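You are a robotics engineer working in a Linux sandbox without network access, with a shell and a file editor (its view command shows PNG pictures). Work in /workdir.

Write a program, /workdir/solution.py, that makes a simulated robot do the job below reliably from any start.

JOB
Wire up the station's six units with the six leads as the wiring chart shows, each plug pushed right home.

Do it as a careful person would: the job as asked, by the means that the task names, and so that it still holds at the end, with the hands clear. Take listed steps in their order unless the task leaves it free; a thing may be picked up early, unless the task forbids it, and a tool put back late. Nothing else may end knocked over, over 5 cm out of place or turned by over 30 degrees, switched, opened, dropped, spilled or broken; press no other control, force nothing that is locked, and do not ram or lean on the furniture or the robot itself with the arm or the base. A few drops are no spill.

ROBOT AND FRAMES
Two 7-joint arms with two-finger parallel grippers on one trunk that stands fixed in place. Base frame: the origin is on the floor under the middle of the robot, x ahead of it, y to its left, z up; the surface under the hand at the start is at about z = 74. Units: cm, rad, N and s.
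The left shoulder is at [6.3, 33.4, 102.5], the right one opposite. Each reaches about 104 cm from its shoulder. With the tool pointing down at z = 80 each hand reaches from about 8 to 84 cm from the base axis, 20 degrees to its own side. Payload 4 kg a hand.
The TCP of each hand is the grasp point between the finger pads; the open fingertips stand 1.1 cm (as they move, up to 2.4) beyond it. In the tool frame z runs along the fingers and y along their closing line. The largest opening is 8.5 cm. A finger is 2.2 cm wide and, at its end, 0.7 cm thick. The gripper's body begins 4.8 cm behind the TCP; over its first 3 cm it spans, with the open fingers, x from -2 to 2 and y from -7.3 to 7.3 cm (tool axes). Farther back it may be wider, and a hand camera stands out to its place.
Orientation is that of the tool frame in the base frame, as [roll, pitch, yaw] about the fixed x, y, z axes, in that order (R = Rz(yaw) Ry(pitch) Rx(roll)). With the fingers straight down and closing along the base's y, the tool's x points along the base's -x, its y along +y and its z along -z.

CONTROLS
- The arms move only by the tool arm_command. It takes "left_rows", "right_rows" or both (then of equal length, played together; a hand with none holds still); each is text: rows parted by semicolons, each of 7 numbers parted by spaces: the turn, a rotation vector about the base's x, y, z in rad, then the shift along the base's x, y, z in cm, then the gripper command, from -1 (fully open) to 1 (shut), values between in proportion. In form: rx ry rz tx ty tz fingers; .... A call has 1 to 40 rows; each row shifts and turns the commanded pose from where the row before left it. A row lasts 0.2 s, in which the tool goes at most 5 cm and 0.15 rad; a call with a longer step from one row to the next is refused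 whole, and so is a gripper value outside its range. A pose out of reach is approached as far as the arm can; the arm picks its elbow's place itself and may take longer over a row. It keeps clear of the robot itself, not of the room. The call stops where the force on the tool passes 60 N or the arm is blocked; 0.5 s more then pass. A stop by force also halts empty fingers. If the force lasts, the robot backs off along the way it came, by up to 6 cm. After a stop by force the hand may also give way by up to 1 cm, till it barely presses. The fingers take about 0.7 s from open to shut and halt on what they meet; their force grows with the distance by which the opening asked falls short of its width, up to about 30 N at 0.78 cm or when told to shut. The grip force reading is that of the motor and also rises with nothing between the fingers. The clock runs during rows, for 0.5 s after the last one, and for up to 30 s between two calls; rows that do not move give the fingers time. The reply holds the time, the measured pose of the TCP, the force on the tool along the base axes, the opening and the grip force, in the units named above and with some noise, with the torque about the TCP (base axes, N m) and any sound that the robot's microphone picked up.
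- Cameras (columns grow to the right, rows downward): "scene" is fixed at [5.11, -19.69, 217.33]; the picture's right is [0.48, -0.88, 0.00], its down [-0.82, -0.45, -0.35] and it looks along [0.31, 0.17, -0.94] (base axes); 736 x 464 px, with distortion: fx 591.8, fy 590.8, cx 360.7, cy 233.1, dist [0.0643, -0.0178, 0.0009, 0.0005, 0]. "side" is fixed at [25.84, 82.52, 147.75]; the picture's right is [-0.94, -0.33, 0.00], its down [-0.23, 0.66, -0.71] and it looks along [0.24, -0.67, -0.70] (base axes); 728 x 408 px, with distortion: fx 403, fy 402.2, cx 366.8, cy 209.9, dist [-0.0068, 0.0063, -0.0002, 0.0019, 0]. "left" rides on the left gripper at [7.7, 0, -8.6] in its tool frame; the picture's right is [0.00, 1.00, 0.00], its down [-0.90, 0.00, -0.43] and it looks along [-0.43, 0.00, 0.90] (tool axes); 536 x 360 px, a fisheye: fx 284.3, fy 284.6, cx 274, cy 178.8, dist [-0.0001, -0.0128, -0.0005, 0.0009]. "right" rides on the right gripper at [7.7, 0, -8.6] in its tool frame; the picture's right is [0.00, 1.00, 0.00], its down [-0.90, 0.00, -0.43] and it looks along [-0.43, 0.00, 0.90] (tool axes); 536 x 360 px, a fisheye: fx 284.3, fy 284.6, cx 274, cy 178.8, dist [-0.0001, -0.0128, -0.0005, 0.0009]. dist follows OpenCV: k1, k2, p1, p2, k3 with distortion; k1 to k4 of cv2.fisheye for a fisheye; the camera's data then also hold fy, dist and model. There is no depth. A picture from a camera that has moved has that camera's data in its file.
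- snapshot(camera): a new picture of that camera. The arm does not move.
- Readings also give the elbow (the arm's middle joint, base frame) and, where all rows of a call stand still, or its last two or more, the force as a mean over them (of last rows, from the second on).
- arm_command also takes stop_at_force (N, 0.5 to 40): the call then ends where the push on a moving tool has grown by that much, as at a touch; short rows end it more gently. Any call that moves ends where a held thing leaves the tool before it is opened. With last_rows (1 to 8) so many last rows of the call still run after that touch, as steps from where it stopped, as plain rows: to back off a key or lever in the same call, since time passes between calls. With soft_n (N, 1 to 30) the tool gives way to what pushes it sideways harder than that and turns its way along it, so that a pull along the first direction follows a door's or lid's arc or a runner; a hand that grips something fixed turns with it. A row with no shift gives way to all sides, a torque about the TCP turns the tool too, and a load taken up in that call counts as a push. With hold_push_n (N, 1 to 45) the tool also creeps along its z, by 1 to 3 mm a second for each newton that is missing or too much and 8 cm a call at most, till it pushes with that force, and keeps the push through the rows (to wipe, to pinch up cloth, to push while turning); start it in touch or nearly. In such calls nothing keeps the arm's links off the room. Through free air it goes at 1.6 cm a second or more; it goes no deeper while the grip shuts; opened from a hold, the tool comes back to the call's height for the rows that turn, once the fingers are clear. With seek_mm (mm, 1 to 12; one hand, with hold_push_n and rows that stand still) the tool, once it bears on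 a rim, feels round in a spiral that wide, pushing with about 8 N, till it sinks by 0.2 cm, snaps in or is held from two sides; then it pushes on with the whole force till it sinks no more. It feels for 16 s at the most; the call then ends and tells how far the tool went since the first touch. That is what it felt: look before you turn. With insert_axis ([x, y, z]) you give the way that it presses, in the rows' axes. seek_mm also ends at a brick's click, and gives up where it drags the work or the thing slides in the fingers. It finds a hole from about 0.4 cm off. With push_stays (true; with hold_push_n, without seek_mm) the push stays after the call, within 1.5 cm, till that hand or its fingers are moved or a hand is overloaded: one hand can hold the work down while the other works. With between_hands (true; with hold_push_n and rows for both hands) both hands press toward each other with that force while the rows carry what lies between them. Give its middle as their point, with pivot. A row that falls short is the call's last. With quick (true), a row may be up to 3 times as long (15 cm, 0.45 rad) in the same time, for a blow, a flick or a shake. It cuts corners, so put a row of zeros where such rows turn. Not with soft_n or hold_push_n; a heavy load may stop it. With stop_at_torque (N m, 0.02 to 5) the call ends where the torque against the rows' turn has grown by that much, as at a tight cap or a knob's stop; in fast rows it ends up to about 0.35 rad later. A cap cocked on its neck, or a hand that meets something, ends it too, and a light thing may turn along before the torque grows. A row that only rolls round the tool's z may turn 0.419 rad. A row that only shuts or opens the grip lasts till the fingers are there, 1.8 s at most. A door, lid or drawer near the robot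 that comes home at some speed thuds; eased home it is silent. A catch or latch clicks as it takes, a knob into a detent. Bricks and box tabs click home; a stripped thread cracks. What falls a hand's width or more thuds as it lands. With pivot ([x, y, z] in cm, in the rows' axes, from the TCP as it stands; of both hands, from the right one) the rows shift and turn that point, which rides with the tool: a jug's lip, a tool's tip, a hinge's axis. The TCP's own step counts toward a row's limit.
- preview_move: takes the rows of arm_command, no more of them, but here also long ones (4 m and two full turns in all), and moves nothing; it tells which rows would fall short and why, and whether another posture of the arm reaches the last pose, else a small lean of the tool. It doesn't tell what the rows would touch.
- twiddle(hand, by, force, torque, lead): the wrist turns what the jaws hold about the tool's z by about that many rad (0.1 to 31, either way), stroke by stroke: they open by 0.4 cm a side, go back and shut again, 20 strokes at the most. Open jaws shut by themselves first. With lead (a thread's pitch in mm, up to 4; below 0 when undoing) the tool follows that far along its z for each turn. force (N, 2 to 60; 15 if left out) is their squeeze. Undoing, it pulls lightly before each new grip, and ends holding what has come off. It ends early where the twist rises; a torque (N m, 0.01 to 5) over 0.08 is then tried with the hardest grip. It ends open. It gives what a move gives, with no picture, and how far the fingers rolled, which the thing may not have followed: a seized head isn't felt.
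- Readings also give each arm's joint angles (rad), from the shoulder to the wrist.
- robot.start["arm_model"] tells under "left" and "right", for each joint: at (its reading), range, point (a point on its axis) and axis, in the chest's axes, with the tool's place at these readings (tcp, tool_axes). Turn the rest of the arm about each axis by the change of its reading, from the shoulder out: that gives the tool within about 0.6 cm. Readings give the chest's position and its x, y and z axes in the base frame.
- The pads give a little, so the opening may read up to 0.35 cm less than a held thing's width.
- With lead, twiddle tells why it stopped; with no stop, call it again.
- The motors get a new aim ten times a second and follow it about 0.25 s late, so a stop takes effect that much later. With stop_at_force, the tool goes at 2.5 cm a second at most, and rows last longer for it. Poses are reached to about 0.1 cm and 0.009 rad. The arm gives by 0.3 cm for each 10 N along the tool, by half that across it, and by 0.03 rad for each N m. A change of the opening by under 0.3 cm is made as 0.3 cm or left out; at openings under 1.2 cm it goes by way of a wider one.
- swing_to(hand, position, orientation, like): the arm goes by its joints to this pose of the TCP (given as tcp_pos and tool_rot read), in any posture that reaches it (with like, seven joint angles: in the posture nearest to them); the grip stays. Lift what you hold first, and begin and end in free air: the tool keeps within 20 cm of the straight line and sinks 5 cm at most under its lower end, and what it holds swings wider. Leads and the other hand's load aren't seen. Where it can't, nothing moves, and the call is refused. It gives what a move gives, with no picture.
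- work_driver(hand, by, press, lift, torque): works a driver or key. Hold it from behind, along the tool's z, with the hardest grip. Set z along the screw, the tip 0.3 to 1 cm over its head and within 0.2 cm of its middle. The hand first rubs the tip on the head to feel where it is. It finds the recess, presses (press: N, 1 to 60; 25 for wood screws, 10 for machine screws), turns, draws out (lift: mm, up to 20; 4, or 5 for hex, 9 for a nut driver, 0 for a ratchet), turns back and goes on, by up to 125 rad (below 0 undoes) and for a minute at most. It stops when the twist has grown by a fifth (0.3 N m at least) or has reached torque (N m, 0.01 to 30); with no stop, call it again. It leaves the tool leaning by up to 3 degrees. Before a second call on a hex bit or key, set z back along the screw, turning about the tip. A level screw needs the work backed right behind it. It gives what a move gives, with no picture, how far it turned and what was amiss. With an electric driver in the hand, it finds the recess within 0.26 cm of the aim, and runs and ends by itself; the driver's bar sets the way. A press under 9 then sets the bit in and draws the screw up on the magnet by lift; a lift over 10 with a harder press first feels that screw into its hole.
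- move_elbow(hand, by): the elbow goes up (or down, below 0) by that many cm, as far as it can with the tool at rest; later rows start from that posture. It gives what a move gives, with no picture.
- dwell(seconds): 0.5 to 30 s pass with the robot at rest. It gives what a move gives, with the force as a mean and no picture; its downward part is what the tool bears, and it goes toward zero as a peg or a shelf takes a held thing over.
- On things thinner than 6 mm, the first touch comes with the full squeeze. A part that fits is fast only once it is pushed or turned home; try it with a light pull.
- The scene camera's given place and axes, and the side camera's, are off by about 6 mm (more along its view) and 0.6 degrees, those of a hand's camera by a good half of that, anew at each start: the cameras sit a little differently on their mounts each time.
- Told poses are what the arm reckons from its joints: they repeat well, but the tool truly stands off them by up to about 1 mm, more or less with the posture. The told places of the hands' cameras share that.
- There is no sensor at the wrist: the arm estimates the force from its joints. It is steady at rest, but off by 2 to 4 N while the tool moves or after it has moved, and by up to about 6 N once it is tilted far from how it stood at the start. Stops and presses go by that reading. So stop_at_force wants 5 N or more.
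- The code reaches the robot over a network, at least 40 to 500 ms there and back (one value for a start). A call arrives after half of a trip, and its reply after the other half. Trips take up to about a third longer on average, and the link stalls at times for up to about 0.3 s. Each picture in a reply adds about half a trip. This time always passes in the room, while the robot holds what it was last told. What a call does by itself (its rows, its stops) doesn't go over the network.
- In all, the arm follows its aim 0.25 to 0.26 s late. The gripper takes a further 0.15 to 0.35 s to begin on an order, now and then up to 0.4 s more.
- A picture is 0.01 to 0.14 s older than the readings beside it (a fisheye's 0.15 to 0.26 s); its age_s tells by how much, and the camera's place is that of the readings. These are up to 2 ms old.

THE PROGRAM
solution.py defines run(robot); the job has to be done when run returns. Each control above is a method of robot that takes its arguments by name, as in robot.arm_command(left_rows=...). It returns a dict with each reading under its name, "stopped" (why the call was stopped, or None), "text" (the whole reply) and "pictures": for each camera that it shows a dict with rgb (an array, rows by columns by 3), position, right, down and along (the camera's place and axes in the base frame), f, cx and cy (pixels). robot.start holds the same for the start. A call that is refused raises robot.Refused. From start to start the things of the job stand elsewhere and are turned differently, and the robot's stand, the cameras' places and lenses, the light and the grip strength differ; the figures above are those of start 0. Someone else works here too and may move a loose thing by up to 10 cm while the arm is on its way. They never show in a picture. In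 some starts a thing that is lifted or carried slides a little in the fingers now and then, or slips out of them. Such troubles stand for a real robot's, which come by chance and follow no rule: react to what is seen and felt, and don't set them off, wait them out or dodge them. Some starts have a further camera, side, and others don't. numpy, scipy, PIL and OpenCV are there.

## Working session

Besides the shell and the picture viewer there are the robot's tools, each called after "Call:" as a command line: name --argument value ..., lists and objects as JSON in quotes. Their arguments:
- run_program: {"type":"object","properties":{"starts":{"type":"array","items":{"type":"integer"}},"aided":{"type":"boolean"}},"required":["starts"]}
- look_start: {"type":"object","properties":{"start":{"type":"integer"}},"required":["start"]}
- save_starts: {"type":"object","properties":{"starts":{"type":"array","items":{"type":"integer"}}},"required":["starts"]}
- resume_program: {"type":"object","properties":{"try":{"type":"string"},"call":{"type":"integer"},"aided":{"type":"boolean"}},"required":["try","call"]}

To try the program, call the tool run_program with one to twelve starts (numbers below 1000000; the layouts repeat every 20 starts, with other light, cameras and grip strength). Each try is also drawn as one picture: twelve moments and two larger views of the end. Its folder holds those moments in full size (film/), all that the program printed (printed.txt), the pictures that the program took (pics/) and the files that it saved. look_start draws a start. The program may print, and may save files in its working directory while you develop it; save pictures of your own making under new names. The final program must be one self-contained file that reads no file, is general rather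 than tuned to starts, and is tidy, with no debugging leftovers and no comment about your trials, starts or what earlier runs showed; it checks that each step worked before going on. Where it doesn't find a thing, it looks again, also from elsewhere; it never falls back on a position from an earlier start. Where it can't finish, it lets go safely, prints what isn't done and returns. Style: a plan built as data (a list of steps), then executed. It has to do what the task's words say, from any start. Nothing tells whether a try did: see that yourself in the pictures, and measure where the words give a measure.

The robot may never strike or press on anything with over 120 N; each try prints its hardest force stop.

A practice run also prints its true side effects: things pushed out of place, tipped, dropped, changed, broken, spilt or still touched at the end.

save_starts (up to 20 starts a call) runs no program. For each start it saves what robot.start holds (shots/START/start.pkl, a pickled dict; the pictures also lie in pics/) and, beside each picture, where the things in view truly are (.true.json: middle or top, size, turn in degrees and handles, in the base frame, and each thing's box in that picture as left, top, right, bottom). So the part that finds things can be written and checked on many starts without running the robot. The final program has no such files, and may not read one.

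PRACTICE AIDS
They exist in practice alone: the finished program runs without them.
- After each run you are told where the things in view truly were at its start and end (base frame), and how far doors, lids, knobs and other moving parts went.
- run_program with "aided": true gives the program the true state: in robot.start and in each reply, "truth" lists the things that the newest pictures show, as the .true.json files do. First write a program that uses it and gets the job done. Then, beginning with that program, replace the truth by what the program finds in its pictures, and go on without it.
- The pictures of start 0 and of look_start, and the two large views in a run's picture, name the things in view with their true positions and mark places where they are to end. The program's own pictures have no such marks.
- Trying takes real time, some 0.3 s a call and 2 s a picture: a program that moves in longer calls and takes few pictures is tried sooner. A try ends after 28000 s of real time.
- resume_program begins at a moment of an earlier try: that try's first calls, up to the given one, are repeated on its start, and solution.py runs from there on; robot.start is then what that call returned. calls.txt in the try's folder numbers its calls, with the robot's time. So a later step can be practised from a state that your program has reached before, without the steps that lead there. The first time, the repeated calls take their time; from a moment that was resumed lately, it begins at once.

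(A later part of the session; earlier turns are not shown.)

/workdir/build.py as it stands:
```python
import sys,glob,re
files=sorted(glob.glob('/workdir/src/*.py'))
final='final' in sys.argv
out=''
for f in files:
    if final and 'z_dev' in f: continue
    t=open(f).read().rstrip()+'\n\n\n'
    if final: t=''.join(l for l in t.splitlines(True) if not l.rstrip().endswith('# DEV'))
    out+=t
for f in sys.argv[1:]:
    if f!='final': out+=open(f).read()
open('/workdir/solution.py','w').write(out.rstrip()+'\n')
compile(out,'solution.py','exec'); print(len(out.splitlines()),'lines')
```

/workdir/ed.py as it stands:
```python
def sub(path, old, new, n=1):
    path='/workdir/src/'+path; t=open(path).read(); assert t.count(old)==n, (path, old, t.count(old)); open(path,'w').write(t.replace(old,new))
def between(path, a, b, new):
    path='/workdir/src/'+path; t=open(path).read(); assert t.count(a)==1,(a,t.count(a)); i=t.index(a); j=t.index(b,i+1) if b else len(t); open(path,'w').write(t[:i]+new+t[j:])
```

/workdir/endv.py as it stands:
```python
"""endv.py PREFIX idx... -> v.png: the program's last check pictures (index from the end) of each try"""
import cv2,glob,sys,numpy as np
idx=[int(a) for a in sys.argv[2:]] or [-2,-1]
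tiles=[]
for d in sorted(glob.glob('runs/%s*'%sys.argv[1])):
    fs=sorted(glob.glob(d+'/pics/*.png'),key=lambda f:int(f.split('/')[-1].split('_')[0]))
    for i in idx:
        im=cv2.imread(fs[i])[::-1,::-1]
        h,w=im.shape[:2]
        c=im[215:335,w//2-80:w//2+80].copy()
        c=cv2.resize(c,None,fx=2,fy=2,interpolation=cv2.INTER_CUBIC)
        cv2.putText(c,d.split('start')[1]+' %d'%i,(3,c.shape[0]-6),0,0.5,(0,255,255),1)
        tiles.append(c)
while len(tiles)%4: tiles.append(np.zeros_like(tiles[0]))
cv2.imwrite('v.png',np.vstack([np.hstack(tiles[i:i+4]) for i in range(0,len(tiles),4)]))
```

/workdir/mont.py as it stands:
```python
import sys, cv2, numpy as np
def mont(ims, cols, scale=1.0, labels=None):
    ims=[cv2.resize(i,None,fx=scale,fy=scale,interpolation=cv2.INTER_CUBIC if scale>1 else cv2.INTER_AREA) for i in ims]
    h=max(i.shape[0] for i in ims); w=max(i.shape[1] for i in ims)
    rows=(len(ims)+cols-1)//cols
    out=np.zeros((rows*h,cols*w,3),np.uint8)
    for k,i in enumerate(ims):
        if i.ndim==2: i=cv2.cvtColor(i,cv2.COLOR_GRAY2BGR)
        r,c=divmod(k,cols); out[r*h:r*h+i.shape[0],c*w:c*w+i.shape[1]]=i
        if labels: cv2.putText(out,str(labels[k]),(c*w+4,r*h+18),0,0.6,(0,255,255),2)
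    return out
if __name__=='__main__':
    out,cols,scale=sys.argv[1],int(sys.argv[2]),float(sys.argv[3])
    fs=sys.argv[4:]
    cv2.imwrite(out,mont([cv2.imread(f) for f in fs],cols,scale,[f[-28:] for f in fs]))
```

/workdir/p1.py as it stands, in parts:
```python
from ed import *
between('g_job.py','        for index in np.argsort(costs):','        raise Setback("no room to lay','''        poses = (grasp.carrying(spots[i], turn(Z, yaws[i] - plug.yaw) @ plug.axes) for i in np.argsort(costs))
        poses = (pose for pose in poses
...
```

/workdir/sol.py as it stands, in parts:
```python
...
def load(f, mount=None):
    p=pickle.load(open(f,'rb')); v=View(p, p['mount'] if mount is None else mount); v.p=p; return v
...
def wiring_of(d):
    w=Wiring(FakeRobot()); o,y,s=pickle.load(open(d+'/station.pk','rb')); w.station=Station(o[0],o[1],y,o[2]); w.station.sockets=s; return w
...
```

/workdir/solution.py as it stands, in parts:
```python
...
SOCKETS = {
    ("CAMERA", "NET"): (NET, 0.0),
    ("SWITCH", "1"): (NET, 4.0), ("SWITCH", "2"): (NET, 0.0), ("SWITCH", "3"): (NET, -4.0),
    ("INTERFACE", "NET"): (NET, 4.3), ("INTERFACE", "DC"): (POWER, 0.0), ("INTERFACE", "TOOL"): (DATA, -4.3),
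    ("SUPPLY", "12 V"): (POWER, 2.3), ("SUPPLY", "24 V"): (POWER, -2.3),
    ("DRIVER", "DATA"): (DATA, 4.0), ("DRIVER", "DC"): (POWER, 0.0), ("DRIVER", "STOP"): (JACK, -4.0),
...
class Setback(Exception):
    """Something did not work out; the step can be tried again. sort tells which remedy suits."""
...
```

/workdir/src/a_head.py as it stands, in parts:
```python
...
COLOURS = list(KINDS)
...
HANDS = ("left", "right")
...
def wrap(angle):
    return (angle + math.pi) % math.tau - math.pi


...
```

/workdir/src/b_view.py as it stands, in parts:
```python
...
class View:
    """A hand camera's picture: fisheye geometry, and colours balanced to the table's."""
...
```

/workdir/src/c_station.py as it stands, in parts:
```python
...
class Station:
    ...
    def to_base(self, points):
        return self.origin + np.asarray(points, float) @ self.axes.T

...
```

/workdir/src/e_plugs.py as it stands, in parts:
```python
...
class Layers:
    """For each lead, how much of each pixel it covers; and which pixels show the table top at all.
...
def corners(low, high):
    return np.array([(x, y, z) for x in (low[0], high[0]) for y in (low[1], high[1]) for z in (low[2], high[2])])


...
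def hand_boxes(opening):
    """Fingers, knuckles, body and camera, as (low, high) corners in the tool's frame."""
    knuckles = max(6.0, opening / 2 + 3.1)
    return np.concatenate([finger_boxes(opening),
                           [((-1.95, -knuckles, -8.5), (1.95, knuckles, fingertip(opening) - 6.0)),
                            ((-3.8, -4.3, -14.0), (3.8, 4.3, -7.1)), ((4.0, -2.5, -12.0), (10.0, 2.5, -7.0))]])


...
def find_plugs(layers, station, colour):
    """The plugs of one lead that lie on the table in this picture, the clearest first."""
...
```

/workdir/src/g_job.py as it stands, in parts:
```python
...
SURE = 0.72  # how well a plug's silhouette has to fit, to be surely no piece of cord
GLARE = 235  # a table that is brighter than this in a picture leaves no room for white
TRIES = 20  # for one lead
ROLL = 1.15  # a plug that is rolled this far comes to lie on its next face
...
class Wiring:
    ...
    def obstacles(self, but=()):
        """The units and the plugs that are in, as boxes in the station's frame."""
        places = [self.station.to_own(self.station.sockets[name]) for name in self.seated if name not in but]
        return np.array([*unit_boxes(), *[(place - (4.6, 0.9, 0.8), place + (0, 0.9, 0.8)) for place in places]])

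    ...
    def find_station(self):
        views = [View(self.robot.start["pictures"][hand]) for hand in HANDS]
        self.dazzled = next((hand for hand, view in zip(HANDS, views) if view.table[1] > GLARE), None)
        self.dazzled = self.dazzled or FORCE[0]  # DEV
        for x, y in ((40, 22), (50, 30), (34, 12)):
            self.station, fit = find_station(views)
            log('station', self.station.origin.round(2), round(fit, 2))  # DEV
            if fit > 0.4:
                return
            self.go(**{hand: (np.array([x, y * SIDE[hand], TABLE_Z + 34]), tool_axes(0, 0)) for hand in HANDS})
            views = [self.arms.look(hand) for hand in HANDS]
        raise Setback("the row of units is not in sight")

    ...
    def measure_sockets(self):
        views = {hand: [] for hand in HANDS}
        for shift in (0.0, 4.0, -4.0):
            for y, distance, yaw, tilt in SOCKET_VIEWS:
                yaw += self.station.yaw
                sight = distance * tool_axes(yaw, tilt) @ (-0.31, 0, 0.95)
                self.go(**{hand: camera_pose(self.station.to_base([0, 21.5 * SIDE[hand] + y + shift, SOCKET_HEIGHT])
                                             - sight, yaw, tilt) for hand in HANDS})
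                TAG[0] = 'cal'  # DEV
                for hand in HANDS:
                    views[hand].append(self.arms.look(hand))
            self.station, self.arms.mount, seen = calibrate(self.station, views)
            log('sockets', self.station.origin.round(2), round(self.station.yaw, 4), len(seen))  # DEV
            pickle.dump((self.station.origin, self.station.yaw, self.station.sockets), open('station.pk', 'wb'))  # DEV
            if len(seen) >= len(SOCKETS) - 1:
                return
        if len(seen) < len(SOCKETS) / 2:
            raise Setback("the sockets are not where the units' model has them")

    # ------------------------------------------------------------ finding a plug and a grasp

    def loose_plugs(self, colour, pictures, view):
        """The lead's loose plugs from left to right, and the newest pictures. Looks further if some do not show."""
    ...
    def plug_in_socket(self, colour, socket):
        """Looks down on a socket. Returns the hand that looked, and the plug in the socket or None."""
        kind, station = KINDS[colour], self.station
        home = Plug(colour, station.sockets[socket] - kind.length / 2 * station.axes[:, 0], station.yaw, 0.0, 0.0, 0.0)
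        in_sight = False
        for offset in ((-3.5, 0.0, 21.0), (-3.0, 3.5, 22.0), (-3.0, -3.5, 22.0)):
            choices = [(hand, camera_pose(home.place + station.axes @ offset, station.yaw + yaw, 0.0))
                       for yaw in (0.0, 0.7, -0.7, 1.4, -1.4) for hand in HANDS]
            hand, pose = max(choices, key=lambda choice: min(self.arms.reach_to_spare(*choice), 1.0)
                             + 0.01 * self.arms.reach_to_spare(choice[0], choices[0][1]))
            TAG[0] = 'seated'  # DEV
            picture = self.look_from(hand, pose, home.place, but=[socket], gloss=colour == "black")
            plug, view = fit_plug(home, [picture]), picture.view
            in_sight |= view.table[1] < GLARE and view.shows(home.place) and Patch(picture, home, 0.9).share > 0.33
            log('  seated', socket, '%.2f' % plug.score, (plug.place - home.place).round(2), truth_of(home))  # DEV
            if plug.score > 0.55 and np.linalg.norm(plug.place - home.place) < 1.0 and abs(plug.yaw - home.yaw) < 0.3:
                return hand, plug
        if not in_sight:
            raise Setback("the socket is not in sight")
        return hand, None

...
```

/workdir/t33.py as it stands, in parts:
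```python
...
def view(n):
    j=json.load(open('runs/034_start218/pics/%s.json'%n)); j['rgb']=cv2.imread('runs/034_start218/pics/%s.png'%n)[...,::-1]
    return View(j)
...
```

View /workdir/v.png

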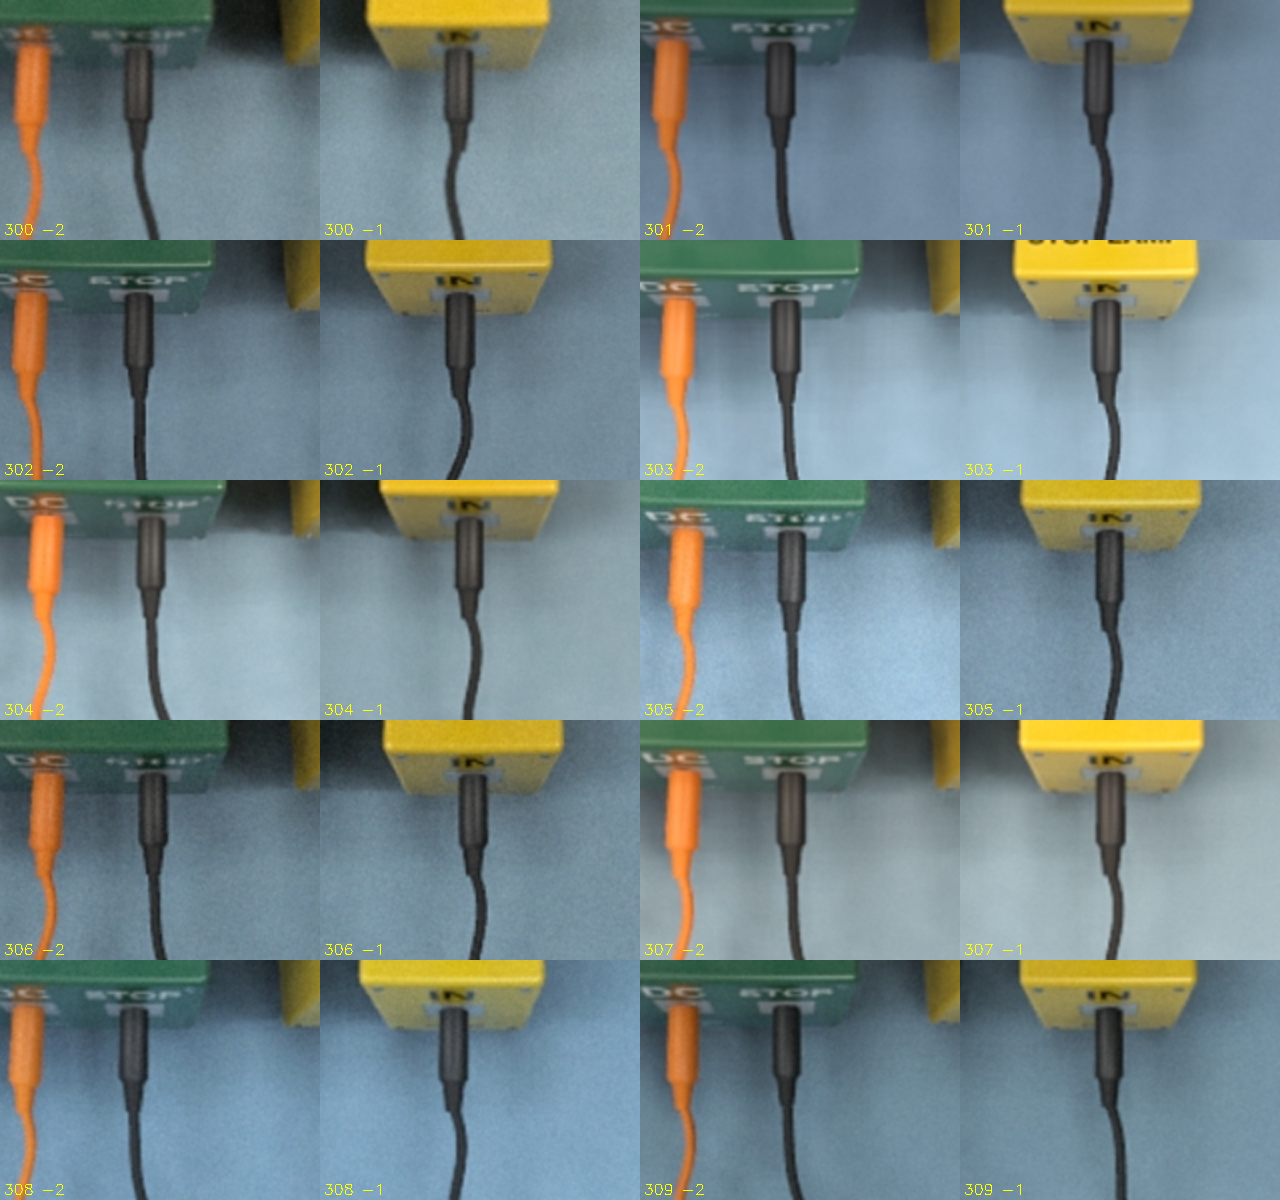

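Call:
run_program --starts '[310,311,312,313,314,315,316,317,318,319]'

```text
start 310: the program ran to its end; ended at 1329 s after 638 calls; force stops 0; side effects: none; picture: runs/060_start310/film.png
truly, at the start (base frame, cm): yellow lead middle [57.9, 19.7, 74.5]; yellow plug middle [62.4, 35.0, 74.7], turned -9.0 degrees; yellow plug middle [57.1, 3.0, 74.7], turned 171.0 degrees; white lead middle [55.4, 10.7, 74.3]; white plug middle [58.8, 26.6, 74.7], turned -11.0 degrees; white plug middle [52.4, -5.3, 74.7], turned 169.0 degrees; red lead middle [36.0, 9.0, 74.2]; red plug middle [37.2, 24.9, 74.6], turned -3.0 degrees; red plug middle [35.3, -7.0, 74.6], turned 177.0 degrees; green lead middle [57.6, -40.4, 74.2]; green plug middle [57.3, -24.5, 74.5], turned 1.0 degrees; green plug middle [57.7, -56.4, 74.5], turned -179.0 degrees; orange lead middle [41.8, -35.6, 74.4]; orange plug middle [41.1, -19.8, 74.6], turned -2.0 degrees; orange plug middle [40.2, -51.8, 74.6], turned 178.0 degrees; black lead middle [43.6, -28.7, 74.2]
truly, at the end (base frame, cm): yellow lead middle [52.0, 23.3, 76.8]; yellow plug middle [60.5, 26.5, 78.0], turned -90.0 degrees; yellow plug middle [60.5, 16.5, 78.0], turned -90.0 degrees; white lead middle [52.2, 4.2, 76.2]; white plug middle [60.5, 8.5, 78.0], turned -90.0 degrees; white plug middle [60.5, -0.7, 78.0], turned -90.0 degrees; red lead middle [52.0, -11.4, 76.7]; red plug middle [60.3, -5.0, 78.0], turned -90.0 degrees; red plug middle [60.3, -18.7, 78.0], turned -90.0 degrees; green lead middle [53.9, -20.9, 76.7]; green plug middle [60.2, -9.3, 78.0], turned -89.0 degrees; green plug middle [60.2, -32.5, 77.9], turned -90.0 degrees; orange lead middle [52.6, -29.9, 77.5]; orange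 plug middle [60.3, -23.2, 78.0], turned -91.0 degrees; orange plug middle [60.3, -36.5, 78.0], turned -90.0 degrees; black lead middle [51.7, -46.9, 76.5]
Setback with the orange lead: the plug slipped out of the fingers.
Setback with the orange lead: the lead slipped out of the fingers.
Setback with the orange lead: the fingers shut on nothing.
Setback with the orange lead: the fingers shut on nothing.
Setback with the orange lead: the lead slipped out of the fingers.
All twelve plugs are in.

start 311: the program ran to its end; ended at 751 s after 424 calls; force stops 0; side effects: none; picture: runs/060_start311/film.png
truly, at the start (base frame, cm): yellow lead middle [63.2, 9.2, 74.3]; yellow plug middle [63.5, 25.5, 74.7], turned -1.0 degrees; yellow plug middle [62.9, -7.0, 74.7], turned 179.0 degrees; white lead middle [61.3, -2.4, 74.3]; white plug middle [66.7, 12.9, 74.7], turned -18.0 degrees; white plug middle [56.7, -18.0, 74.7], turned 162.0 degrees; red lead middle [47.3, 10.2, 74.2]; red plug middle [49.3, 26.0, 74.6], turned -7.0 degrees; red plug middle [45.5, -5.8, 74.6], turned 173.0 degrees; green lead middle [64.8, -31.0, 74.2]; green plug middle [65.0, -15.1, 74.5], turned -1.0 degrees; green plug middle [64.4, -47.0, 74.5], turned 179.0 degrees; orange lead middle [52.4, -40.9, 74.2]; orange plug middle [57.5, -25.7, 74.6], turned -19.0 degrees; orange plug middle [47.3, -56.0, 74.6], turned 162.0 degrees; black lead middle [53.3, -34.9, 74.4]
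truly, at the end (base frame, cm): yellow lead middle [61.9, 17.8, 76.7]; yellow plug middle [70.5, 21.5, 78.0], turned -90.0 degrees; yellow plug middle [70.5, 11.5, 78.1], turned -90.0 degrees; white lead middle [62.1, 0.0, 76.8]; white plug middle [70.5, 3.5, 78.0], turned -90.0 degrees; white plug middle [70.5, -5.7, 78.0], turned -90.0 degrees; red lead middle [62.0, -16.5, 76.7]; red plug middle [70.3, -10.0, 78.0], turned -90.0 degrees; red plug middle [70.3, -23.7, 78.0], turned -90.0 degrees; green lead middle [63.8, -25.8, 76.9]; green plug middle [70.2, -14.3, 78.0], turned -89.0 degrees; green plug middle [70.3, -37.5, 78.0], turned -90.0 degrees; orange lead middle [62.5, -36.9, 76.7]; orange plug middle [70.3, -28.3, 78.0], turned -90.0 degrees; orange plug middle [70.3, -41.5, 78.0], turned -90.0 degrees; black lead middle [62.9, -47.4, 76.7]
All twelve plugs are in.

start 312: the program ran to its end; ended at 915 s after 491 calls; force stops 0; side effects: none; picture: runs/060_start312/film.png
truly, at the start (base frame, cm): yellow lead middle [61.5, 2.7, 74.3]; yellow plug middle [63.3, 18.8, 74.7], turned -7.0 degrees; yellow plug middle [59.5, -13.4, 74.7], turned 171.0 degrees; white lead middle [56.6, -4.5, 74.3]; white plug middle [59.5, 11.3, 74.7], turned -12.0 degrees; white plug middle [54.2, -20.5, 74.7], turned 170.0 degrees; red lead middle [46.1, 6.0, 74.2]; red plug middle [46.3, 21.9, 74.6], turned 0.0 degrees; red plug middle [46.2, -10.1, 74.6], turned 180.0 degrees; green lead middle [60.4, -33.4, 74.2]; green plug middle [63.5, -17.7, 74.5], turned -7.0 degrees; green plug middle [59.6, -49.3, 74.5], turned 173.0 degrees; orange lead middle [63.1, -42.8, 74.2]; orange plug middle [62.3, -26.9, 74.6], turned 3.0 degrees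; orange plug middle [64.0, -58.8, 74.6], turned -177.0 degrees; black lead middle [42.5, -33.8, 74.2]
truly, at the end (base frame, cm): yellow lead middle [56.9, 17.9, 76.7]; yellow plug middle [65.5, 21.5, 78.0], turned -90.0 degrees; yellow plug middle [65.5, 11.5, 78.0], turned -90.0 degrees; white lead middle [57.0, -0.4, 76.7]; white plug middle [65.5, 3.5, 78.0], turned -90.0 degrees; white plug middle [65.5, -5.7, 78.0], turned -90.0 degrees; red lead middle [57.0, -16.4, 76.8]; red plug middle [65.3, -10.0, 78.1], turned -90.0 degrees; red plug middle [65.3, -23.7, 78.0], turned -90.0 degrees; green lead middle [58.6, -25.9, 77.0]; green plug middle [65.2, -14.3, 78.0], turned -90.0 degrees; green plug middle [65.3, -37.4, 78.0], turned -91.0 degrees; orange lead middle [57.1, -36.2, 77.0]; orange plug middle [65.3, -28.3, 78.0], turned -90.0 degrees; orange plug middle [65.3, -41.5, 78.1], turned -90.0 degrees; black lead middle [56.7, -52.0, 76.7]
All twelve plugs are in.

start 313: the program ran to its end; ended at 668 s after 405 calls; force stops 0; side effects: none; picture: runs/060_start313/film.png
truly, at the start (base frame, cm): yellow lead middle [66.6, 31.7, 74.3]; yellow plug middle [70.9, 47.4, 74.7], turned -15.0 degrees; yellow plug middle [62.3, 16.1, 74.7], turned 165.0 degrees; white lead middle [57.6, 17.0, 74.3]; white plug middle [55.9, 33.1, 74.7], turned 6.0 degrees; white plug middle [59.6, 0.8, 74.7], turned -174.0 degrees; red lead middle [49.1, 32.4, 74.2]; red plug middle [51.5, 48.1, 74.6], turned -8.0 degrees; red plug middle [47.0, 16.4, 74.6], turned 172.0 degrees; green lead middle [63.0, -18.2, 74.2]; green plug middle [65.7, -2.5, 74.5], turned -10.0 degrees; green plug middle [60.2, -34.0, 74.5], turned 170.0 degrees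; orange lead middle [60.1, -25.1, 74.7]; orange plug middle [58.2, -9.2, 74.6], turned 7.0 degrees; orange plug middle [62.0, -40.9, 74.6], turned -174.0 degrees; black lead middle [47.5, -16.3, 74.2]
truly, at the end (base frame, cm): yellow lead middle [62.0, 32.9, 76.5]; yellow plug middle [70.6, 36.5, 78.0], turned -90.0 degrees; yellow plug middle [70.5, 26.5, 78.0], turned -90.0 degrees; white lead middle [62.0, 14.6, 76.8]; white plug middle [70.5, 18.5, 78.0], turned -90.0 degrees; white plug middle [70.5, 9.3, 78.0], turned -90.0 degrees; red lead middle [62.0, -1.5, 76.8]; red plug middle [70.3, 5.0, 78.0], turned -90.0 degrees; red plug middle [70.3, -8.7, 78.0], turned -90.0 degrees; green lead middle [63.7, -10.8, 76.9]; green plug middle [70.2, 0.7, 78.0], turned -90.0 degrees; green plug middle [70.3, -22.5, 78.0], turned -90.0 degrees; orange lead middle [62.1, -21.3, 77.1]; orange plug middle [70.3, -13.3, 78.0], turned -90.0 degrees; orange plug middle [70.3, -26.5, 77.9], turned -89.0 degrees; black lead middle [61.7, -37.0, 76.6]
All twelve plugs are in.

start 314: the program ran to its end; ended at 769 s after 396 calls; force stops 0; side effects: none; picture: runs/060_start314/film.png
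truly, at the start (base frame, cm): yellow lead middle [45.2, 25.8, 74.3]; yellow plug middle [46.1, 42.0, 74.7], turned -3.0 degrees; yellow plug middle [44.3, 9.6, 74.7], turned 177.0 degrees; white lead middle [38.1, 22.5, 74.3]; white plug middle [37.3, 38.7, 74.7], turned 3.0 degrees; white plug middle [39.2, 6.3, 74.7], turned -177.0 degrees; red lead middle [31.9, 25.0, 74.2]; red plug middle [32.6, 40.9, 74.6], turned -2.0 degrees; red plug middle [31.6, 8.9, 74.6], turned 178.0 degrees; green lead middle [50.7, -20.9, 74.2]; green plug middle [49.5, -5.1, 74.5], turned 4.0 degrees; green plug middle [51.9, -36.9, 74.5], turned -176.0 degrees; orange lead middle [40.2, -18.1, 74.2]; orange plug middle [43.5, -2.5, 74.6], turned -12.0 degrees; orange plug middle [37.0, -33.8, 74.6], turned 168.0 degrees; black lead middle [34.7, -29.7, 74.2]
truly, at the end (base frame, cm): yellow lead middle [46.9, 32.8, 76.7]; yellow plug middle [55.5, 36.5, 78.0], turned -90.0 degrees; yellow plug middle [55.5, 26.5, 78.0], turned -90.0 degrees; white lead middle [47.0, 14.6, 76.8]; white plug middle [55.5, 18.5, 78.0], turned -90.0 degrees; white plug middle [55.5, 9.3, 78.0], turned -90.0 degrees; red lead middle [47.0, -1.4, 76.7]; red plug middle [55.3, 5.0, 78.0], turned -90.0 degrees; red plug middle [55.3, -8.7, 78.0], turned -90.0 degrees; green lead middle [48.8, -10.8, 77.1]; green plug middle [55.2, 0.7, 78.0], turned -89.0 degrees; green plug middle [55.3, -22.5, 78.0], turned -90.0 degrees; orange lead middle [47.1, -21.3, 76.8]; orange plug middle [55.3, -13.3, 78.0], turned -90.0 degrees; orange plug middle [55.3, -26.5, 78.0], turned -90.0 degrees; black lead middle [46.7, -37.0, 76.6]
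All twelve plugs are in.

start 315: the program ran to its end; ended at 822 s after 462 calls; force stops 0; side effects: none; picture: runs/060_start315/film.png
truly, at the start (base frame, cm): yellow lead middle [64.6, 16.0, 74.3]; yellow plug middle [66.0, 32.3, 74.7], turned -4.0 degrees; yellow plug middle [63.2, -0.1, 74.7], turned 175.0 degrees; white lead middle [52.6, 18.7, 74.3]; white plug middle [52.9, 34.9, 74.7], turned -1.0 degrees; white plug middle [52.6, 2.4, 74.7], turned 179.0 degrees; red lead middle [44.1, 26.8, 74.2]; red plug middle [45.1, 42.7, 74.6], turned -3.0 degrees; red plug middle [43.4, 10.8, 74.6], turned 177.0 degrees; green lead middle [53.9, -21.0, 74.2]; green plug middle [53.7, -5.1, 74.5], turned 0.0 degrees; green plug middle [53.9, -37.0, 74.5], turned -180.0 degrees; orange lead middle [49.2, -27.2, 74.2]; orange plug middle [49.1, -11.2, 74.6], turned 0.0 degrees; orange plug middle [49.3, -43.2, 74.6], turned -180.0 degrees; black lead middle [43.1, -20.1, 74.2]
truly, at the end (base frame, cm): yellow lead middle [57.1, 33.3, 76.6]; yellow plug middle [65.6, 36.5, 78.0], turned -90.0 degrees; yellow plug middle [65.5, 26.5, 78.0], turned -90.0 degrees; white lead middle [57.0, 14.6, 76.7]; white plug middle [65.5, 18.5, 78.0], turned -90.0 degrees; white plug middle [65.5, 9.3, 78.0], turned -90.0 degrees; red lead middle [57.0, -1.4, 76.6]; red plug middle [65.3, 5.0, 78.0], turned -90.0 degrees; red plug middle [65.3, -8.7, 78.0], turned -90.0 degrees; green lead middle [58.8, -10.8, 76.9]; green plug middle [65.2, 0.7, 78.0], turned -90.0 degrees; green plug middle [65.2, -22.5, 78.0], turned -90.0 degrees; orange lead middle [57.1, -21.2, 76.7]; orange plug middle [65.3, -13.3, 78.0], turned -90.0 degrees; orange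 plug middle [65.3, -26.5, 78.0], turned -90.0 degrees; black lead middle [56.7, -36.8, 76.5]
All twelve plugs are in.

start 316: the program ran to its end; ended at 646 s after 396 calls; force stops 0; side effects: none; picture: runs/060_start316/film.png
truly, at the start (base frame, cm): yellow lead middle [51.0, 18.7, 74.3]; yellow plug middle [48.2, 34.7, 74.7], turned 10.0 degrees; yellow plug middle [53.8, 2.7, 74.7], turned -170.0 degrees; white lead middle [46.7, 9.6, 74.3]; white plug middle [41.8, 25.0, 74.7], turned 18.0 degrees; white plug middle [52.0, -5.8, 74.7], turned -162.0 degrees; red lead middle [38.4, 20.9, 74.2]; red plug middle [39.8, 36.7, 74.6], turned -4.0 degrees; red plug middle [37.4, 4.9, 74.6], turned 176.0 degrees; green lead middle [55.6, -30.8, 74.2]; green plug middle [53.5, -15.0, 74.5], turned 7.0 degrees; green plug middle [57.6, -46.6, 74.5], turned -173.0 degrees; orange lead middle [50.7, -26.6, 74.2]; orange plug middle [47.8, -10.9, 74.6], turned 11.0 degrees; orange plug middle [53.7, -42.3, 74.6], turned -169.0 degrees; black lead middle [42.6, -35.9, 74.2]
truly, at the end (base frame, cm): yellow lead middle [51.9, 27.8, 76.6]; yellow plug middle [60.5, 31.5, 78.0], turned -90.0 degrees; yellow plug middle [60.5, 21.5, 78.0], turned -90.0 degrees; white lead middle [52.0, 9.6, 76.8]; white plug middle [60.5, 13.5, 78.0], turned -90.0 degrees; white plug middle [60.5, 4.3, 78.0], turned -90.0 degrees; red lead middle [52.0, -6.5, 76.7]; red plug middle [60.3, 0.0, 78.0], turned -90.0 degrees; red plug middle [60.3, -13.7, 78.0], turned -90.0 degrees; green lead middle [53.8, -15.8, 77.0]; green plug middle [60.2, -4.3, 78.0], turned -89.0 degrees; green plug middle [60.2, -27.5, 78.1], turned -90.0 degrees; orange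 lead middle [52.1, -26.3, 76.6]; orange plug middle [60.3, -18.3, 78.0], turned -90.0 degrees; orange plug middle [60.3, -31.5, 78.0], turned -89.0 degrees; black lead middle [51.7, -42.0, 76.6]
All twelve plugs are in.

start 317: the program ran to its end; ended at 922 s after 518 calls; force stops 0; side effects: none; picture: runs/060_start317/film.png
truly, at the start (base frame, cm): yellow lead middle [54.2, 23.2, 74.4]; yellow plug middle [58.9, 38.8, 74.8], turned -16.0 degrees; yellow plug middle [49.6, 7.6, 74.7], turned 164.0 degrees; white lead middle [57.1, 31.2, 74.3]; white plug middle [54.6, 47.2, 74.7], turned 10.0 degrees; white plug middle [60.0, 15.2, 74.7], turned -170.0 degrees; red lead middle [39.4, 25.6, 74.2]; red plug middle [40.6, 41.4, 74.6], turned -4.0 degrees; red plug middle [38.6, 9.5, 74.6], turned 176.0 degrees; green lead middle [57.5, -28.5, 74.2]; green plug middle [57.2, -12.6, 74.5], turned 1.0 degrees; green plug middle [57.6, -44.5, 74.5], turned -179.0 degrees; orange lead middle [38.5, -15.9, 74.4]; orange plug middle [35.7, -0.2, 74.6], turned 11.0 degrees; orange plug middle [41.5, -31.5, 74.6], turned -171.0 degrees; black lead middle [37.0, -27.2, 74.2]
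truly, at the end (base frame, cm): yellow lead middle [51.7, 27.2, 76.3]; yellow plug middle [60.5, 31.5, 78.0], turned -90.0 degrees; yellow plug middle [60.5, 21.5, 78.0], turned -90.0 degrees; white lead middle [52.3, 9.8, 76.2]; white plug middle [60.5, 13.5, 78.0], turned -90.0 degrees; white plug middle [60.5, 4.3, 78.0], turned -90.0 degrees; red lead middle [52.0, -6.5, 76.6]; red plug middle [60.3, 0.0, 78.0], turned -90.0 degrees; red plug middle [60.3, -13.7, 78.0], turned -90.0 degrees; green lead middle [54.0, -15.7, 76.8]; green plug middle [60.2, -4.3, 78.0], turned -90.0 degrees; green plug middle [60.3, -27.5, 78.0], turned -90.0 degrees; orange lead middle [52.1, -26.4, 76.5]; orange plug middle [60.3, -18.3, 77.9], turned -91.0 degrees; orange plug middle [60.3, -31.5, 78.0], turned -90.0 degrees; black lead middle [51.7, -42.0, 76.5]
All twelve plugs are in.

start 318: the program ran to its end; ended at 2604 s after 906 calls; force stops 0; side effects: none; picture: runs/060_start318/film.png
truly, at the start (base frame, cm): yellow lead middle [57.0, 15.0, 74.3]; yellow plug middle [58.9, 31.2, 74.7], turned -7.0 degrees; yellow plug middle [55.1, -1.1, 74.7], turned 173.0 degrees; white lead middle [60.7, 32.9, 74.3]; white plug middle [59.6, 49.1, 74.7], turned 5.0 degrees; white plug middle [62.2, 16.7, 74.7], turned -175.0 degrees; red lead middle [40.9, 12.8, 74.2]; red plug middle [41.8, 28.7, 74.6], turned -2.0 degrees; red plug middle [40.5, -3.3, 74.6], turned 178.0 degrees; green lead middle [59.2, -10.5, 74.2]; green plug middle [62.5, 5.0, 74.5], turned -12.0 degrees; green plug middle [55.8, -26.1, 74.5], turned 168.0 degrees; orange lead middle [58.1, -28.2, 74.2]; orange plug middle [62.7, -12.9, 74.6], turned -16.0 degrees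; orange plug middle [53.6, -43.6, 74.6], turned 163.0 degrees; black lead middle [45.2, -27.0, 74.2]
truly, at the end (base frame, cm): yellow lead middle [56.9, 32.8, 76.5]; yellow plug middle [65.5, 36.6, 78.0], turned -90.0 degrees; yellow plug middle [65.5, 26.5, 78.0], turned -90.0 degrees; white lead middle [57.3, 14.6, 75.9]; white plug middle [65.5, 18.5, 78.0], turned -90.0 degrees; white plug middle [65.5, 9.3, 78.0], turned -90.0 degrees; red lead middle [57.0, -1.4, 76.6]; red plug middle [65.3, 5.1, 78.0], turned -91.0 degrees; red plug middle [65.3, -8.7, 78.0], turned -90.0 degrees; green lead middle [58.8, -10.8, 77.0]; green plug middle [65.2, 0.7, 78.0], turned -90.0 degrees; green plug middle [65.3, -22.5, 78.0], turned -90.0 degrees; orange lead middle [56.9, -18.7, 77.3]; orange plug middle [65.3, -13.3, 78.0], turned 90.0 degrees; orange plug middle [65.3, -26.5, 78.0], turned 90.0 degrees; black lead middle [56.7, -37.0, 76.6]
Setback with the black lead: the socket is not in sight.
Setback with the black lead: the socket is not in sight.
Setback with the black lead: the socket is not in sight.
Setback with the black lead: the socket is not in sight.
Setback with the black lead: the socket is not in sight.
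Setback with the black lead: the socket is not in sight.
Setback with the black lead: the socket is not in sight.
Setback with the black lead: the socket is not in sight.
Setback with the black lead: the socket is not in sight.
Setback with the black lead: the socket is not in sight.
Could not check every plug: not seen to be right home: black.
All twelve plugs are in.

start 319: the program ran to its end; ended at 847 s after 504 calls; force stops 0; side effects: none; picture: runs/060_start319/film.png
truly, at the start (base frame, cm): yellow lead middle [67.7, 24.8, 74.3]; yellow plug middle [73.5, 40.0, 74.7], turned -21.0 degrees; yellow plug middle [62.0, 9.7, 74.7], turned 159.0 degrees; white lead middle [53.7, 8.6, 74.3]; white plug middle [53.5, 24.8, 74.7], turned 1.0 degrees; white plug middle [54.1, -7.7, 74.7], turned -179.0 degrees; red lead middle [46.2, 20.2, 74.2]; red plug middle [48.0, 35.9, 74.6], turned -6.0 degrees; red plug middle [44.7, 4.2, 74.6], turned 174.0 degrees; green lead middle [64.9, -21.1, 74.2]; green plug middle [68.4, -5.6, 74.5], turned -13.0 degrees; green plug middle [61.3, -36.7, 74.5], turned 167.0 degrees; orange lead middle [51.8, -29.1, 74.2]; orange plug middle [49.3, -13.3, 74.6], turned 9.0 degrees; orange plug middle [54.3, -44.8, 74.6], turned -170.0 degrees; black lead middle [52.1, -23.0, 74.5]
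truly, at the end (base frame, cm): yellow lead middle [61.9, 27.9, 76.5]; yellow plug middle [70.5, 31.5, 78.0], turned -90.0 degrees; yellow plug middle [70.5, 21.5, 78.0], turned -90.0 degrees; white lead middle [62.0, 9.6, 76.6]; white plug middle [70.5, 13.5, 78.0], turned -90.0 degrees; white plug middle [70.5, 4.3, 78.0], turned -90.0 degrees; red lead middle [62.0, -6.4, 76.6]; red plug middle [70.3, 0.0, 78.0], turned -90.0 degrees; red plug middle [70.3, -13.7, 78.0], turned -90.0 degrees; green lead middle [63.8, -15.8, 76.9]; green plug middle [70.3, -4.3, 78.0], turned -90.0 degrees; green plug middle [70.3, -27.5, 78.0], turned -90.0 degrees; orange lead middle [62.1, -26.2, 76.6]; orange plug middle [70.3, -18.3, 78.0], turned -90.0 degrees; orange plug middle [70.3, -31.5, 78.0], turned -90.0 degrees; black lead middle [62.1, -38.9, 77.5]
All twelve plugs are in.
```

```bash
cd /workdir; ls runs/060_start318/pics/*.png | wc -l; python3 - <<'EOF'
import cv2,glob,numpy as np
d='runs/060_start318'
fs=sorted(glob.glob(d+'/pics/*.png'),key=lambda f:int(f.split('/')[-1].split('_')[0]))
print([f.split('/')[-1] for f in fs[-10:]])
sel=[d+'/pics/000_left.png',d+'/pics/000_right.png']+fs[-6:]
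T=[]
for f in sel:
    im=cv2.imread(f)[::-1,::-1].copy(); cv2.putText(im,f.split('/')[-1],(3,15),0,0.5,(0,0,255),2); T.append(im)
cv2.imwrite('v.png',np.vstack([np.hstack(T[i:i+2]) for i in range(0,8,2)]))
EOF
```

```text
207
['937_left.png', '941_left.png', '945_left.png', '949_left.png', '953_left.png', '958_left.png', '962_left.png', '966_left.png', '970_left.png', '974_left.png']
```

View /workdir/v.png

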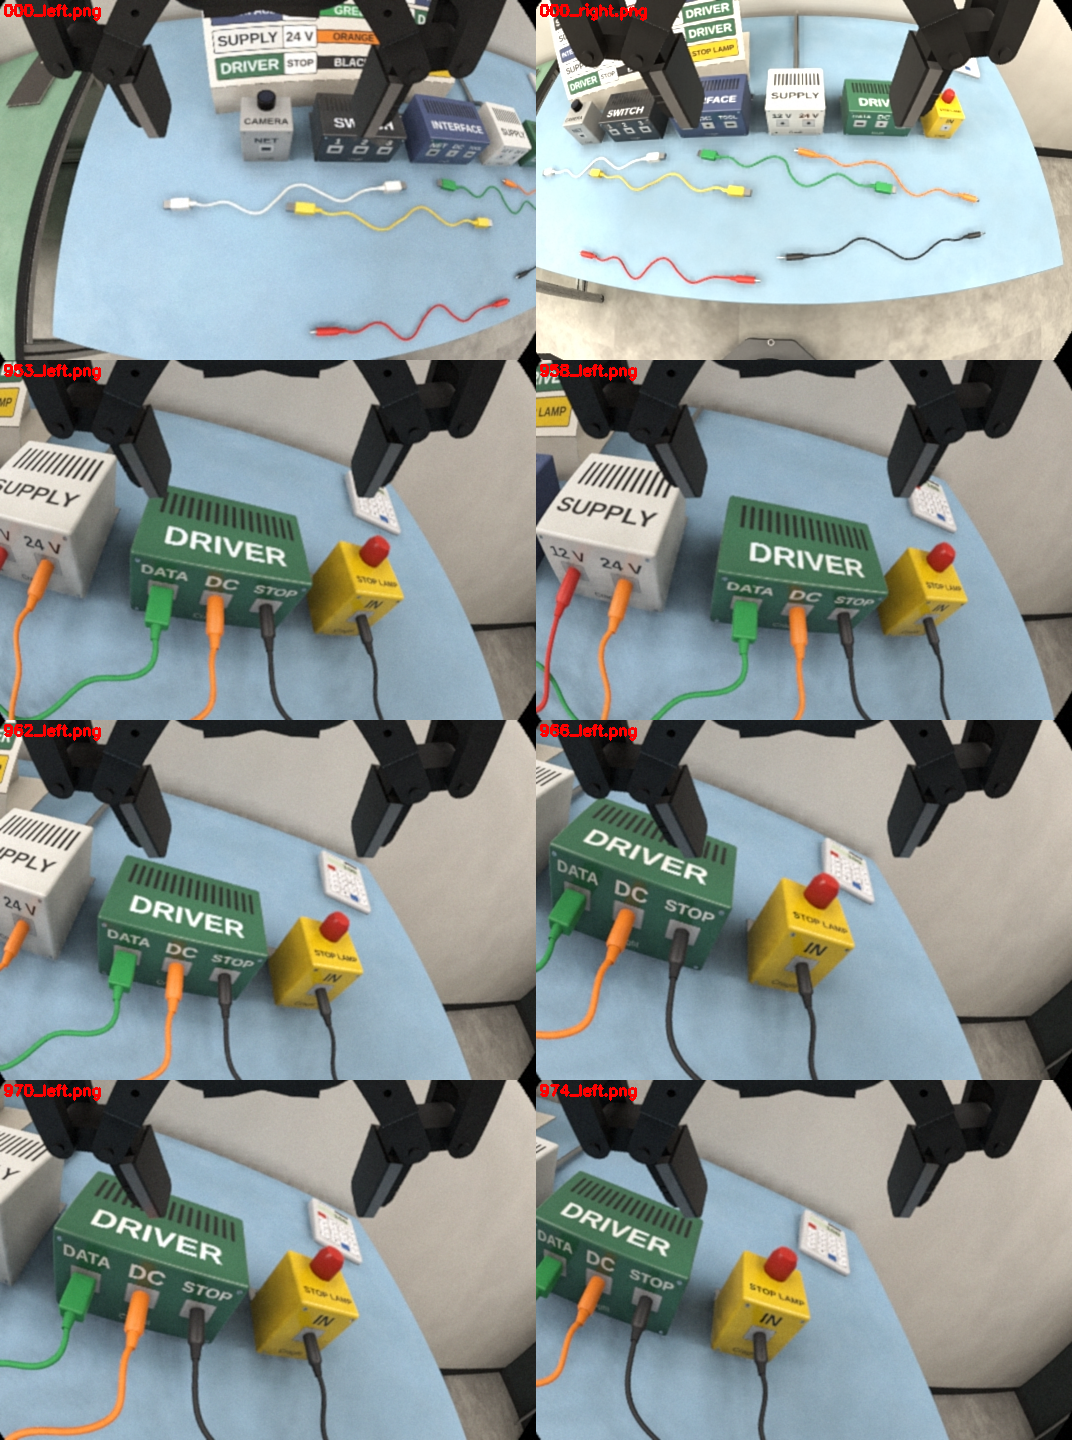

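```bash
cd /workdir && cat sol.py; cat > t45.py <<'EOF'
exec(open('sol.py').read())
import json,os,re
def start_pic(d,h,n='000'):
    j=json.load(open('%s/pics/%s_%s.json'%(d,n,h))); j['rgb']=cv2.imread('%s/pics/%s_%s.png'%(d,n,h))[...,::-1]; return j
d='runs/060_start318'
for f in sorted(glob.glob(d+'/pics/*_right.png')):
    n=f.split('/')[-1].split('_')[0]; j=start_pic(d,'right',n); print(n,View(j).table.round(0), (j['rgb']>=254).mean((0,1)).round(2))
for d in sorted(glob.glob('runs/059*')+glob.glob('runs/060*')):
    print(d[-3:],[int(View(start_pic(d,h)).table[1]) for h in HANDS],end='; ')
j=start_pic('shots/1065','left'); print(View(j).table,(j['rgb']>=254).mean((0,1)).round(2))
EOF
python3 t45.py
```

```text
import glob
__name__='sol'
for _f in sorted(glob.glob('/workdir/src/*.py')): exec(compile(open(_f).read(),_f,'exec'))
def load(f, mount=None):
    p=pickle.load(open(f,'rb')); v=View(p, p['mount'] if mount is None else mount); v.p=p; return v
np.set_printoptions(precision=3,suppress=True,linewidth=200)
from mont import mont
class FakeRobot:
    start=pickle.load(open('/workdir/shots/0/start.pkl','rb'))
    class Refused(Exception): pass
    def preview_move(self,**k): return {'text':''}
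def wiring_of(d):
    w=Wiring(FakeRobot()); o,y,s=pickle.load(open(d+'/station.pk','rb')); w.station=Station(o[0],o[1],y,o[2]); w.station.sockets=s; return w
def layers_of(w,f,but=()):
    v=load(f); p=v.p
    solids=[w.station.to_base(corners(*b)) for b in w.obstacles(but)]+[p['tcp']+corners(b[0]-.2,b[1]+.2)@p['tool'].T for b in hand_boxes(p['width'])[:-2]]
    return Layers(v,w.station,solids)
PAL=np.array([(90,90,90),(200,170,130),(0,230,255),(255,255,255),(0,0,230),(0,160,0),(0,130,255),(0,0,0)],np.uint8)
def label_img(L): return PAL[L.labels.astype(int)+2][::-1,::-1].copy()
def clutter_img(C,grasps=()):
    im=np.full(C.own.shape+(3,),220,np.uint8); im[C.distance['foreign']==0]=(90,90,90); im[C.distance['thick']==0]=(40,40,40); im[C.own]=(0,0,255)
    for g in grasps:
        for z,c in zip(finger_zones(g),((255,0,0),)):
            k=((C.station.to_own(z.reshape(-1,3))-C.corner)[:,:2]/C.STEP).round().astype(int); im[k[:,0],k[:,1]]=c
    return im[::-1,::-1].copy()
000 [204. 235. 248.] [0.04 0.07 0.15]
031 [174. 201. 212.] [0.06 0.04 0.  ]
034 [165. 191. 201.] [0.07 0.05 0.  ]
038 [173. 201. 212.] [0.06 0.05 0.  ]
041 [168. 195. 205.] [0.02 0.01 0.  ]
045 [172. 200. 210.] [0.02 0.01 0.  ]
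300 [162, 144]; 301 [177, 146]; 302 [138, 143]; 303 [164, 184]; 304 [151, 173]; 305 [173, 179]; 306 [161, 137]; 307 [164, 185]; 308 [175, 151]; 309 [180, 145]; 310 [157, 161]; 311 [184, 185]; 312 [170, 148]; 313 [221, 171]; 314 [127, 138]; 315 [135, 127]; 316 [187, 152]; 317 [161, 165]; 318 [200, 235]; 319 [178, 149]; [253.8   253.946 253.924] [0.46 0.53 0.51]
```

```bash
cd /workdir && cat > t46.py <<'EOF'
exec(open('sol.py').read())
import json,os,re,collections
def start_pic(d,h,n='000'):
    j=json.load(open('%s/pics/%s_%s.json'%(d,n,h))); j['rgb']=cv2.imread('%s/pics/%s_%s.png'%(d,n,h))[...,::-1]; return j
for d in sorted(glob.glob('runs/049*'))[:5]+['runs/056_start1065']:
    for h in HANDS:
        R=collections.defaultdict(list)
        for f in sorted(glob.glob(d+'/p*_%s_*.pkl'%h)):
            tag=f.split('_')[-1][:-4]
            if tag in('survey','over','aside','seated','cal') and len(R[tag])<6: R[tag].append(load(f).table[1])
        print(d[-4:],h,int(View(start_pic(d,h)).table[1]),{k:(int(min(v)),int(max(v))) for k,v in R.items() if v})
EOF
python3 t46.py
cat > t47.py <<'EOF'
exec(open('sol.py').read())
import collections
res=collections.defaultdict(list)
for d in sorted(glob.glob('runs/049*'))[:5]:
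    if not os.path.exists(d+'/station.pk') if (os:=__import__('os')) else 0: continue
    w=wiring_of(d)
    for f in sorted(glob.glob(d+'/p*_survey.pkl'))[2:4]:
        p=pickle.load(open(f,'rb')); base=View(p,p['mount']).table[1]
        solids=[w.station.to_base(corners(*b)) for b in w.obstacles()]+[p['tcp']+corners(b[0]-.2,b[1]+.2)@p['tool'].T for b in hand_boxes(p['width'])[:-2]]
        ref=None
        for level in (180,215,230,240,250,260,275):
            q=dict(p); q['rgb']=np.clip(np.asarray(p['rgb'],np.float32)*level/base,0,255)
            L=Layers(View(q,p['mount']),w.station,solids)
            got={c:[x for x in find_plugs(L,w.station,c)] for c in COLOURS}
            if ref is None: ref={c:[x for x in got[c] if x.score>SURE] for c in COLOURS}
            for c in COLOURS:
                for r in ref[c]:
                    m=min(got[c],key=lambda x:np.linalg.norm(x.place-r.place),default=None)
                    ok=m is not None and np.linalg.norm(m.place-r.place)<0.3 and m.score>SURE and abs(wrap(m.yaw-r.yaw))<0.15
                    res[level,c].append(ok)
for level in (180,215,230,240,250,260,275): print(level,{c:'%d/%d'%(sum(res[level,c]),len(res[level,c])) for c in COLOURS})
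EOF
python3 t47.py
```

```text
t260 left 188 {'survey': (166, 190), 'cal': (147, 193), 'over': (166, 197), 'aside': (160, 192), 'seated': (146, 189)}
t260 right 153 {'survey': (146, 157), 'cal': (126, 143), 'over': (140, 158), 'aside': (133, 169), 'seated': (127, 151)}
t262 left 136 {'survey': (134, 153), 'cal': (128, 141), 'over': (141, 156), 'aside': (137, 160), 'seated': (130, 159)}
t262 right 141 {'survey': (134, 170), 'cal': (126, 154), 'over': (143, 162), 'aside': (147, 159), 'seated': (133, 160)}
t263 left 145 {'survey': (131, 149), 'cal': (133, 142), 'over': (137, 159), 'aside': (139, 169), 'seated': (141, 157)}
t263 right 147 {'survey': (144, 157), 'cal': (142, 154), 'over': (155, 164), 'aside': (140, 161), 'seated': (146, 155)}
t265 left 195 {'survey': (188, 222), 'cal': (172, 199), 'over': (178, 193), 'aside': (189, 191), 'seated': (172, 205)}
t265 right 177 {'survey': (162, 174), 'cal': (150, 173), 'over': (160, 182), 'aside': (146, 182), 'seated': (164, 178)}
t267 left 183 {'survey': (166, 201), 'cal': (153, 181), 'over': (166, 199), 'aside': (164, 192), 'seated': (152, 182)}
t267 right 157 {'survey': (153, 177), 'cal': (148, 176), 'over': (157, 176), 'aside': (154, 184), 'seated': (152, 160)}
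1065 left 253 {'cal': (253, 253)}
1065 right 158 {'survey': (161, 171), 'cal': (133, 167), 'over': (163, 172), 'aside': (157, 175), 'seated': (159, 168)}
180 {'yellow': '13/13', 'white': '14/14', 'red': '14/14', 'green': '15/15', 'orange': '14/14', 'black': '15/15'}
215 {'yellow': '13/13', 'white': '13/14', 'red': '13/14', 'green': '15/15', 'orange': '14/14', 'black': '15/15'}
230 {'yellow': '13/13', 'white': '12/14', 'red': '12/14', 'green': '15/15', 'orange': '13/14', 'black': '15/15'}
240 {'yellow': '13/13', 'white': '12/14', 'red': '12/14', 'green': '15/15', 'orange': '12/14', 'black': '15/15'}
250 {'yellow': '12/13', 'white': '11/14', 'red': '12/14', 'green': '13/15', 'orange': '10/14', 'black': '14/15'}
260 {'yellow': '11/13', 'white': '7/14', 'red': '12/14', 'green': '13/15', 'orange': '8/14', 'black': '13/15'}
275 {'yellow': '9/13', 'white': '0/14', 'red': '14/14', 'green': '13/15', 'orange': '0/14', 'black': '10/15'}
```

```bash
cd /workdir && cat > /tmp/e.py <<'EOF'
from ed import *
sub('g_job.py','''GLARE = 235  # a table that is brighter than this in a picture leaves no room for white
''','''GLARE = 205  # where even the table's weakest colour is brighter than this, a picture has no room for white
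''')
sub('g_job.py','''        self.dazzled = next((hand for hand, view in zip(HANDS, views) if view.table[1] > GLARE), None)
        self.dazzled = self.dazzled or FORCE[0]  # DEV
''','')
sub('g_job.py','''            if len(seen) >= len(SOCKETS) - 1:
                return
        if len(seen) < len(SOCKETS) / 2:
            raise Setback("the sockets are not where the units' model has them")
''','''            if len(seen) >= len(SOCKETS) - 1:
                break
        if len(seen) < len(SOCKETS) / 2:
            raise Setback("the sockets are not where the units' model has them")
        glare = {hand: np.median([view.table.min() for view in views[hand]]) for hand in HANDS}
        self.dazzled = max(HANDS, key=glare.get) if min(glare.values()) < GLARE < max(glare.values()) else None
        log('glare', glare)  # DEV
''')
sub('g_job.py','in_sight |= view.table[1] < GLARE and','in_sight |= view.table.min() < GLARE and')
EOF
PYTHONPATH=. python3 /tmp/e.py; python3 build.py final; awk 'length>120{print FILENAME": "FNR": "length}' solution.py; grep -n "GLARE" solution.py; python3 endv.py 060 -2 -1
```

```text
1591 lines
877:GLARE = 205  # where even the table's weakest colour is brighter than this, a picture has no room for white
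1080:        self.dazzled = max(HANDS, key=glare.get) if min(glare.values()) < GLARE < max(glare.values()) else None
1388:            in_sight |= view.table.min() < GLARE and view.shows(home.place) and Patch(picture, home, 0.9).share > 0.33
```

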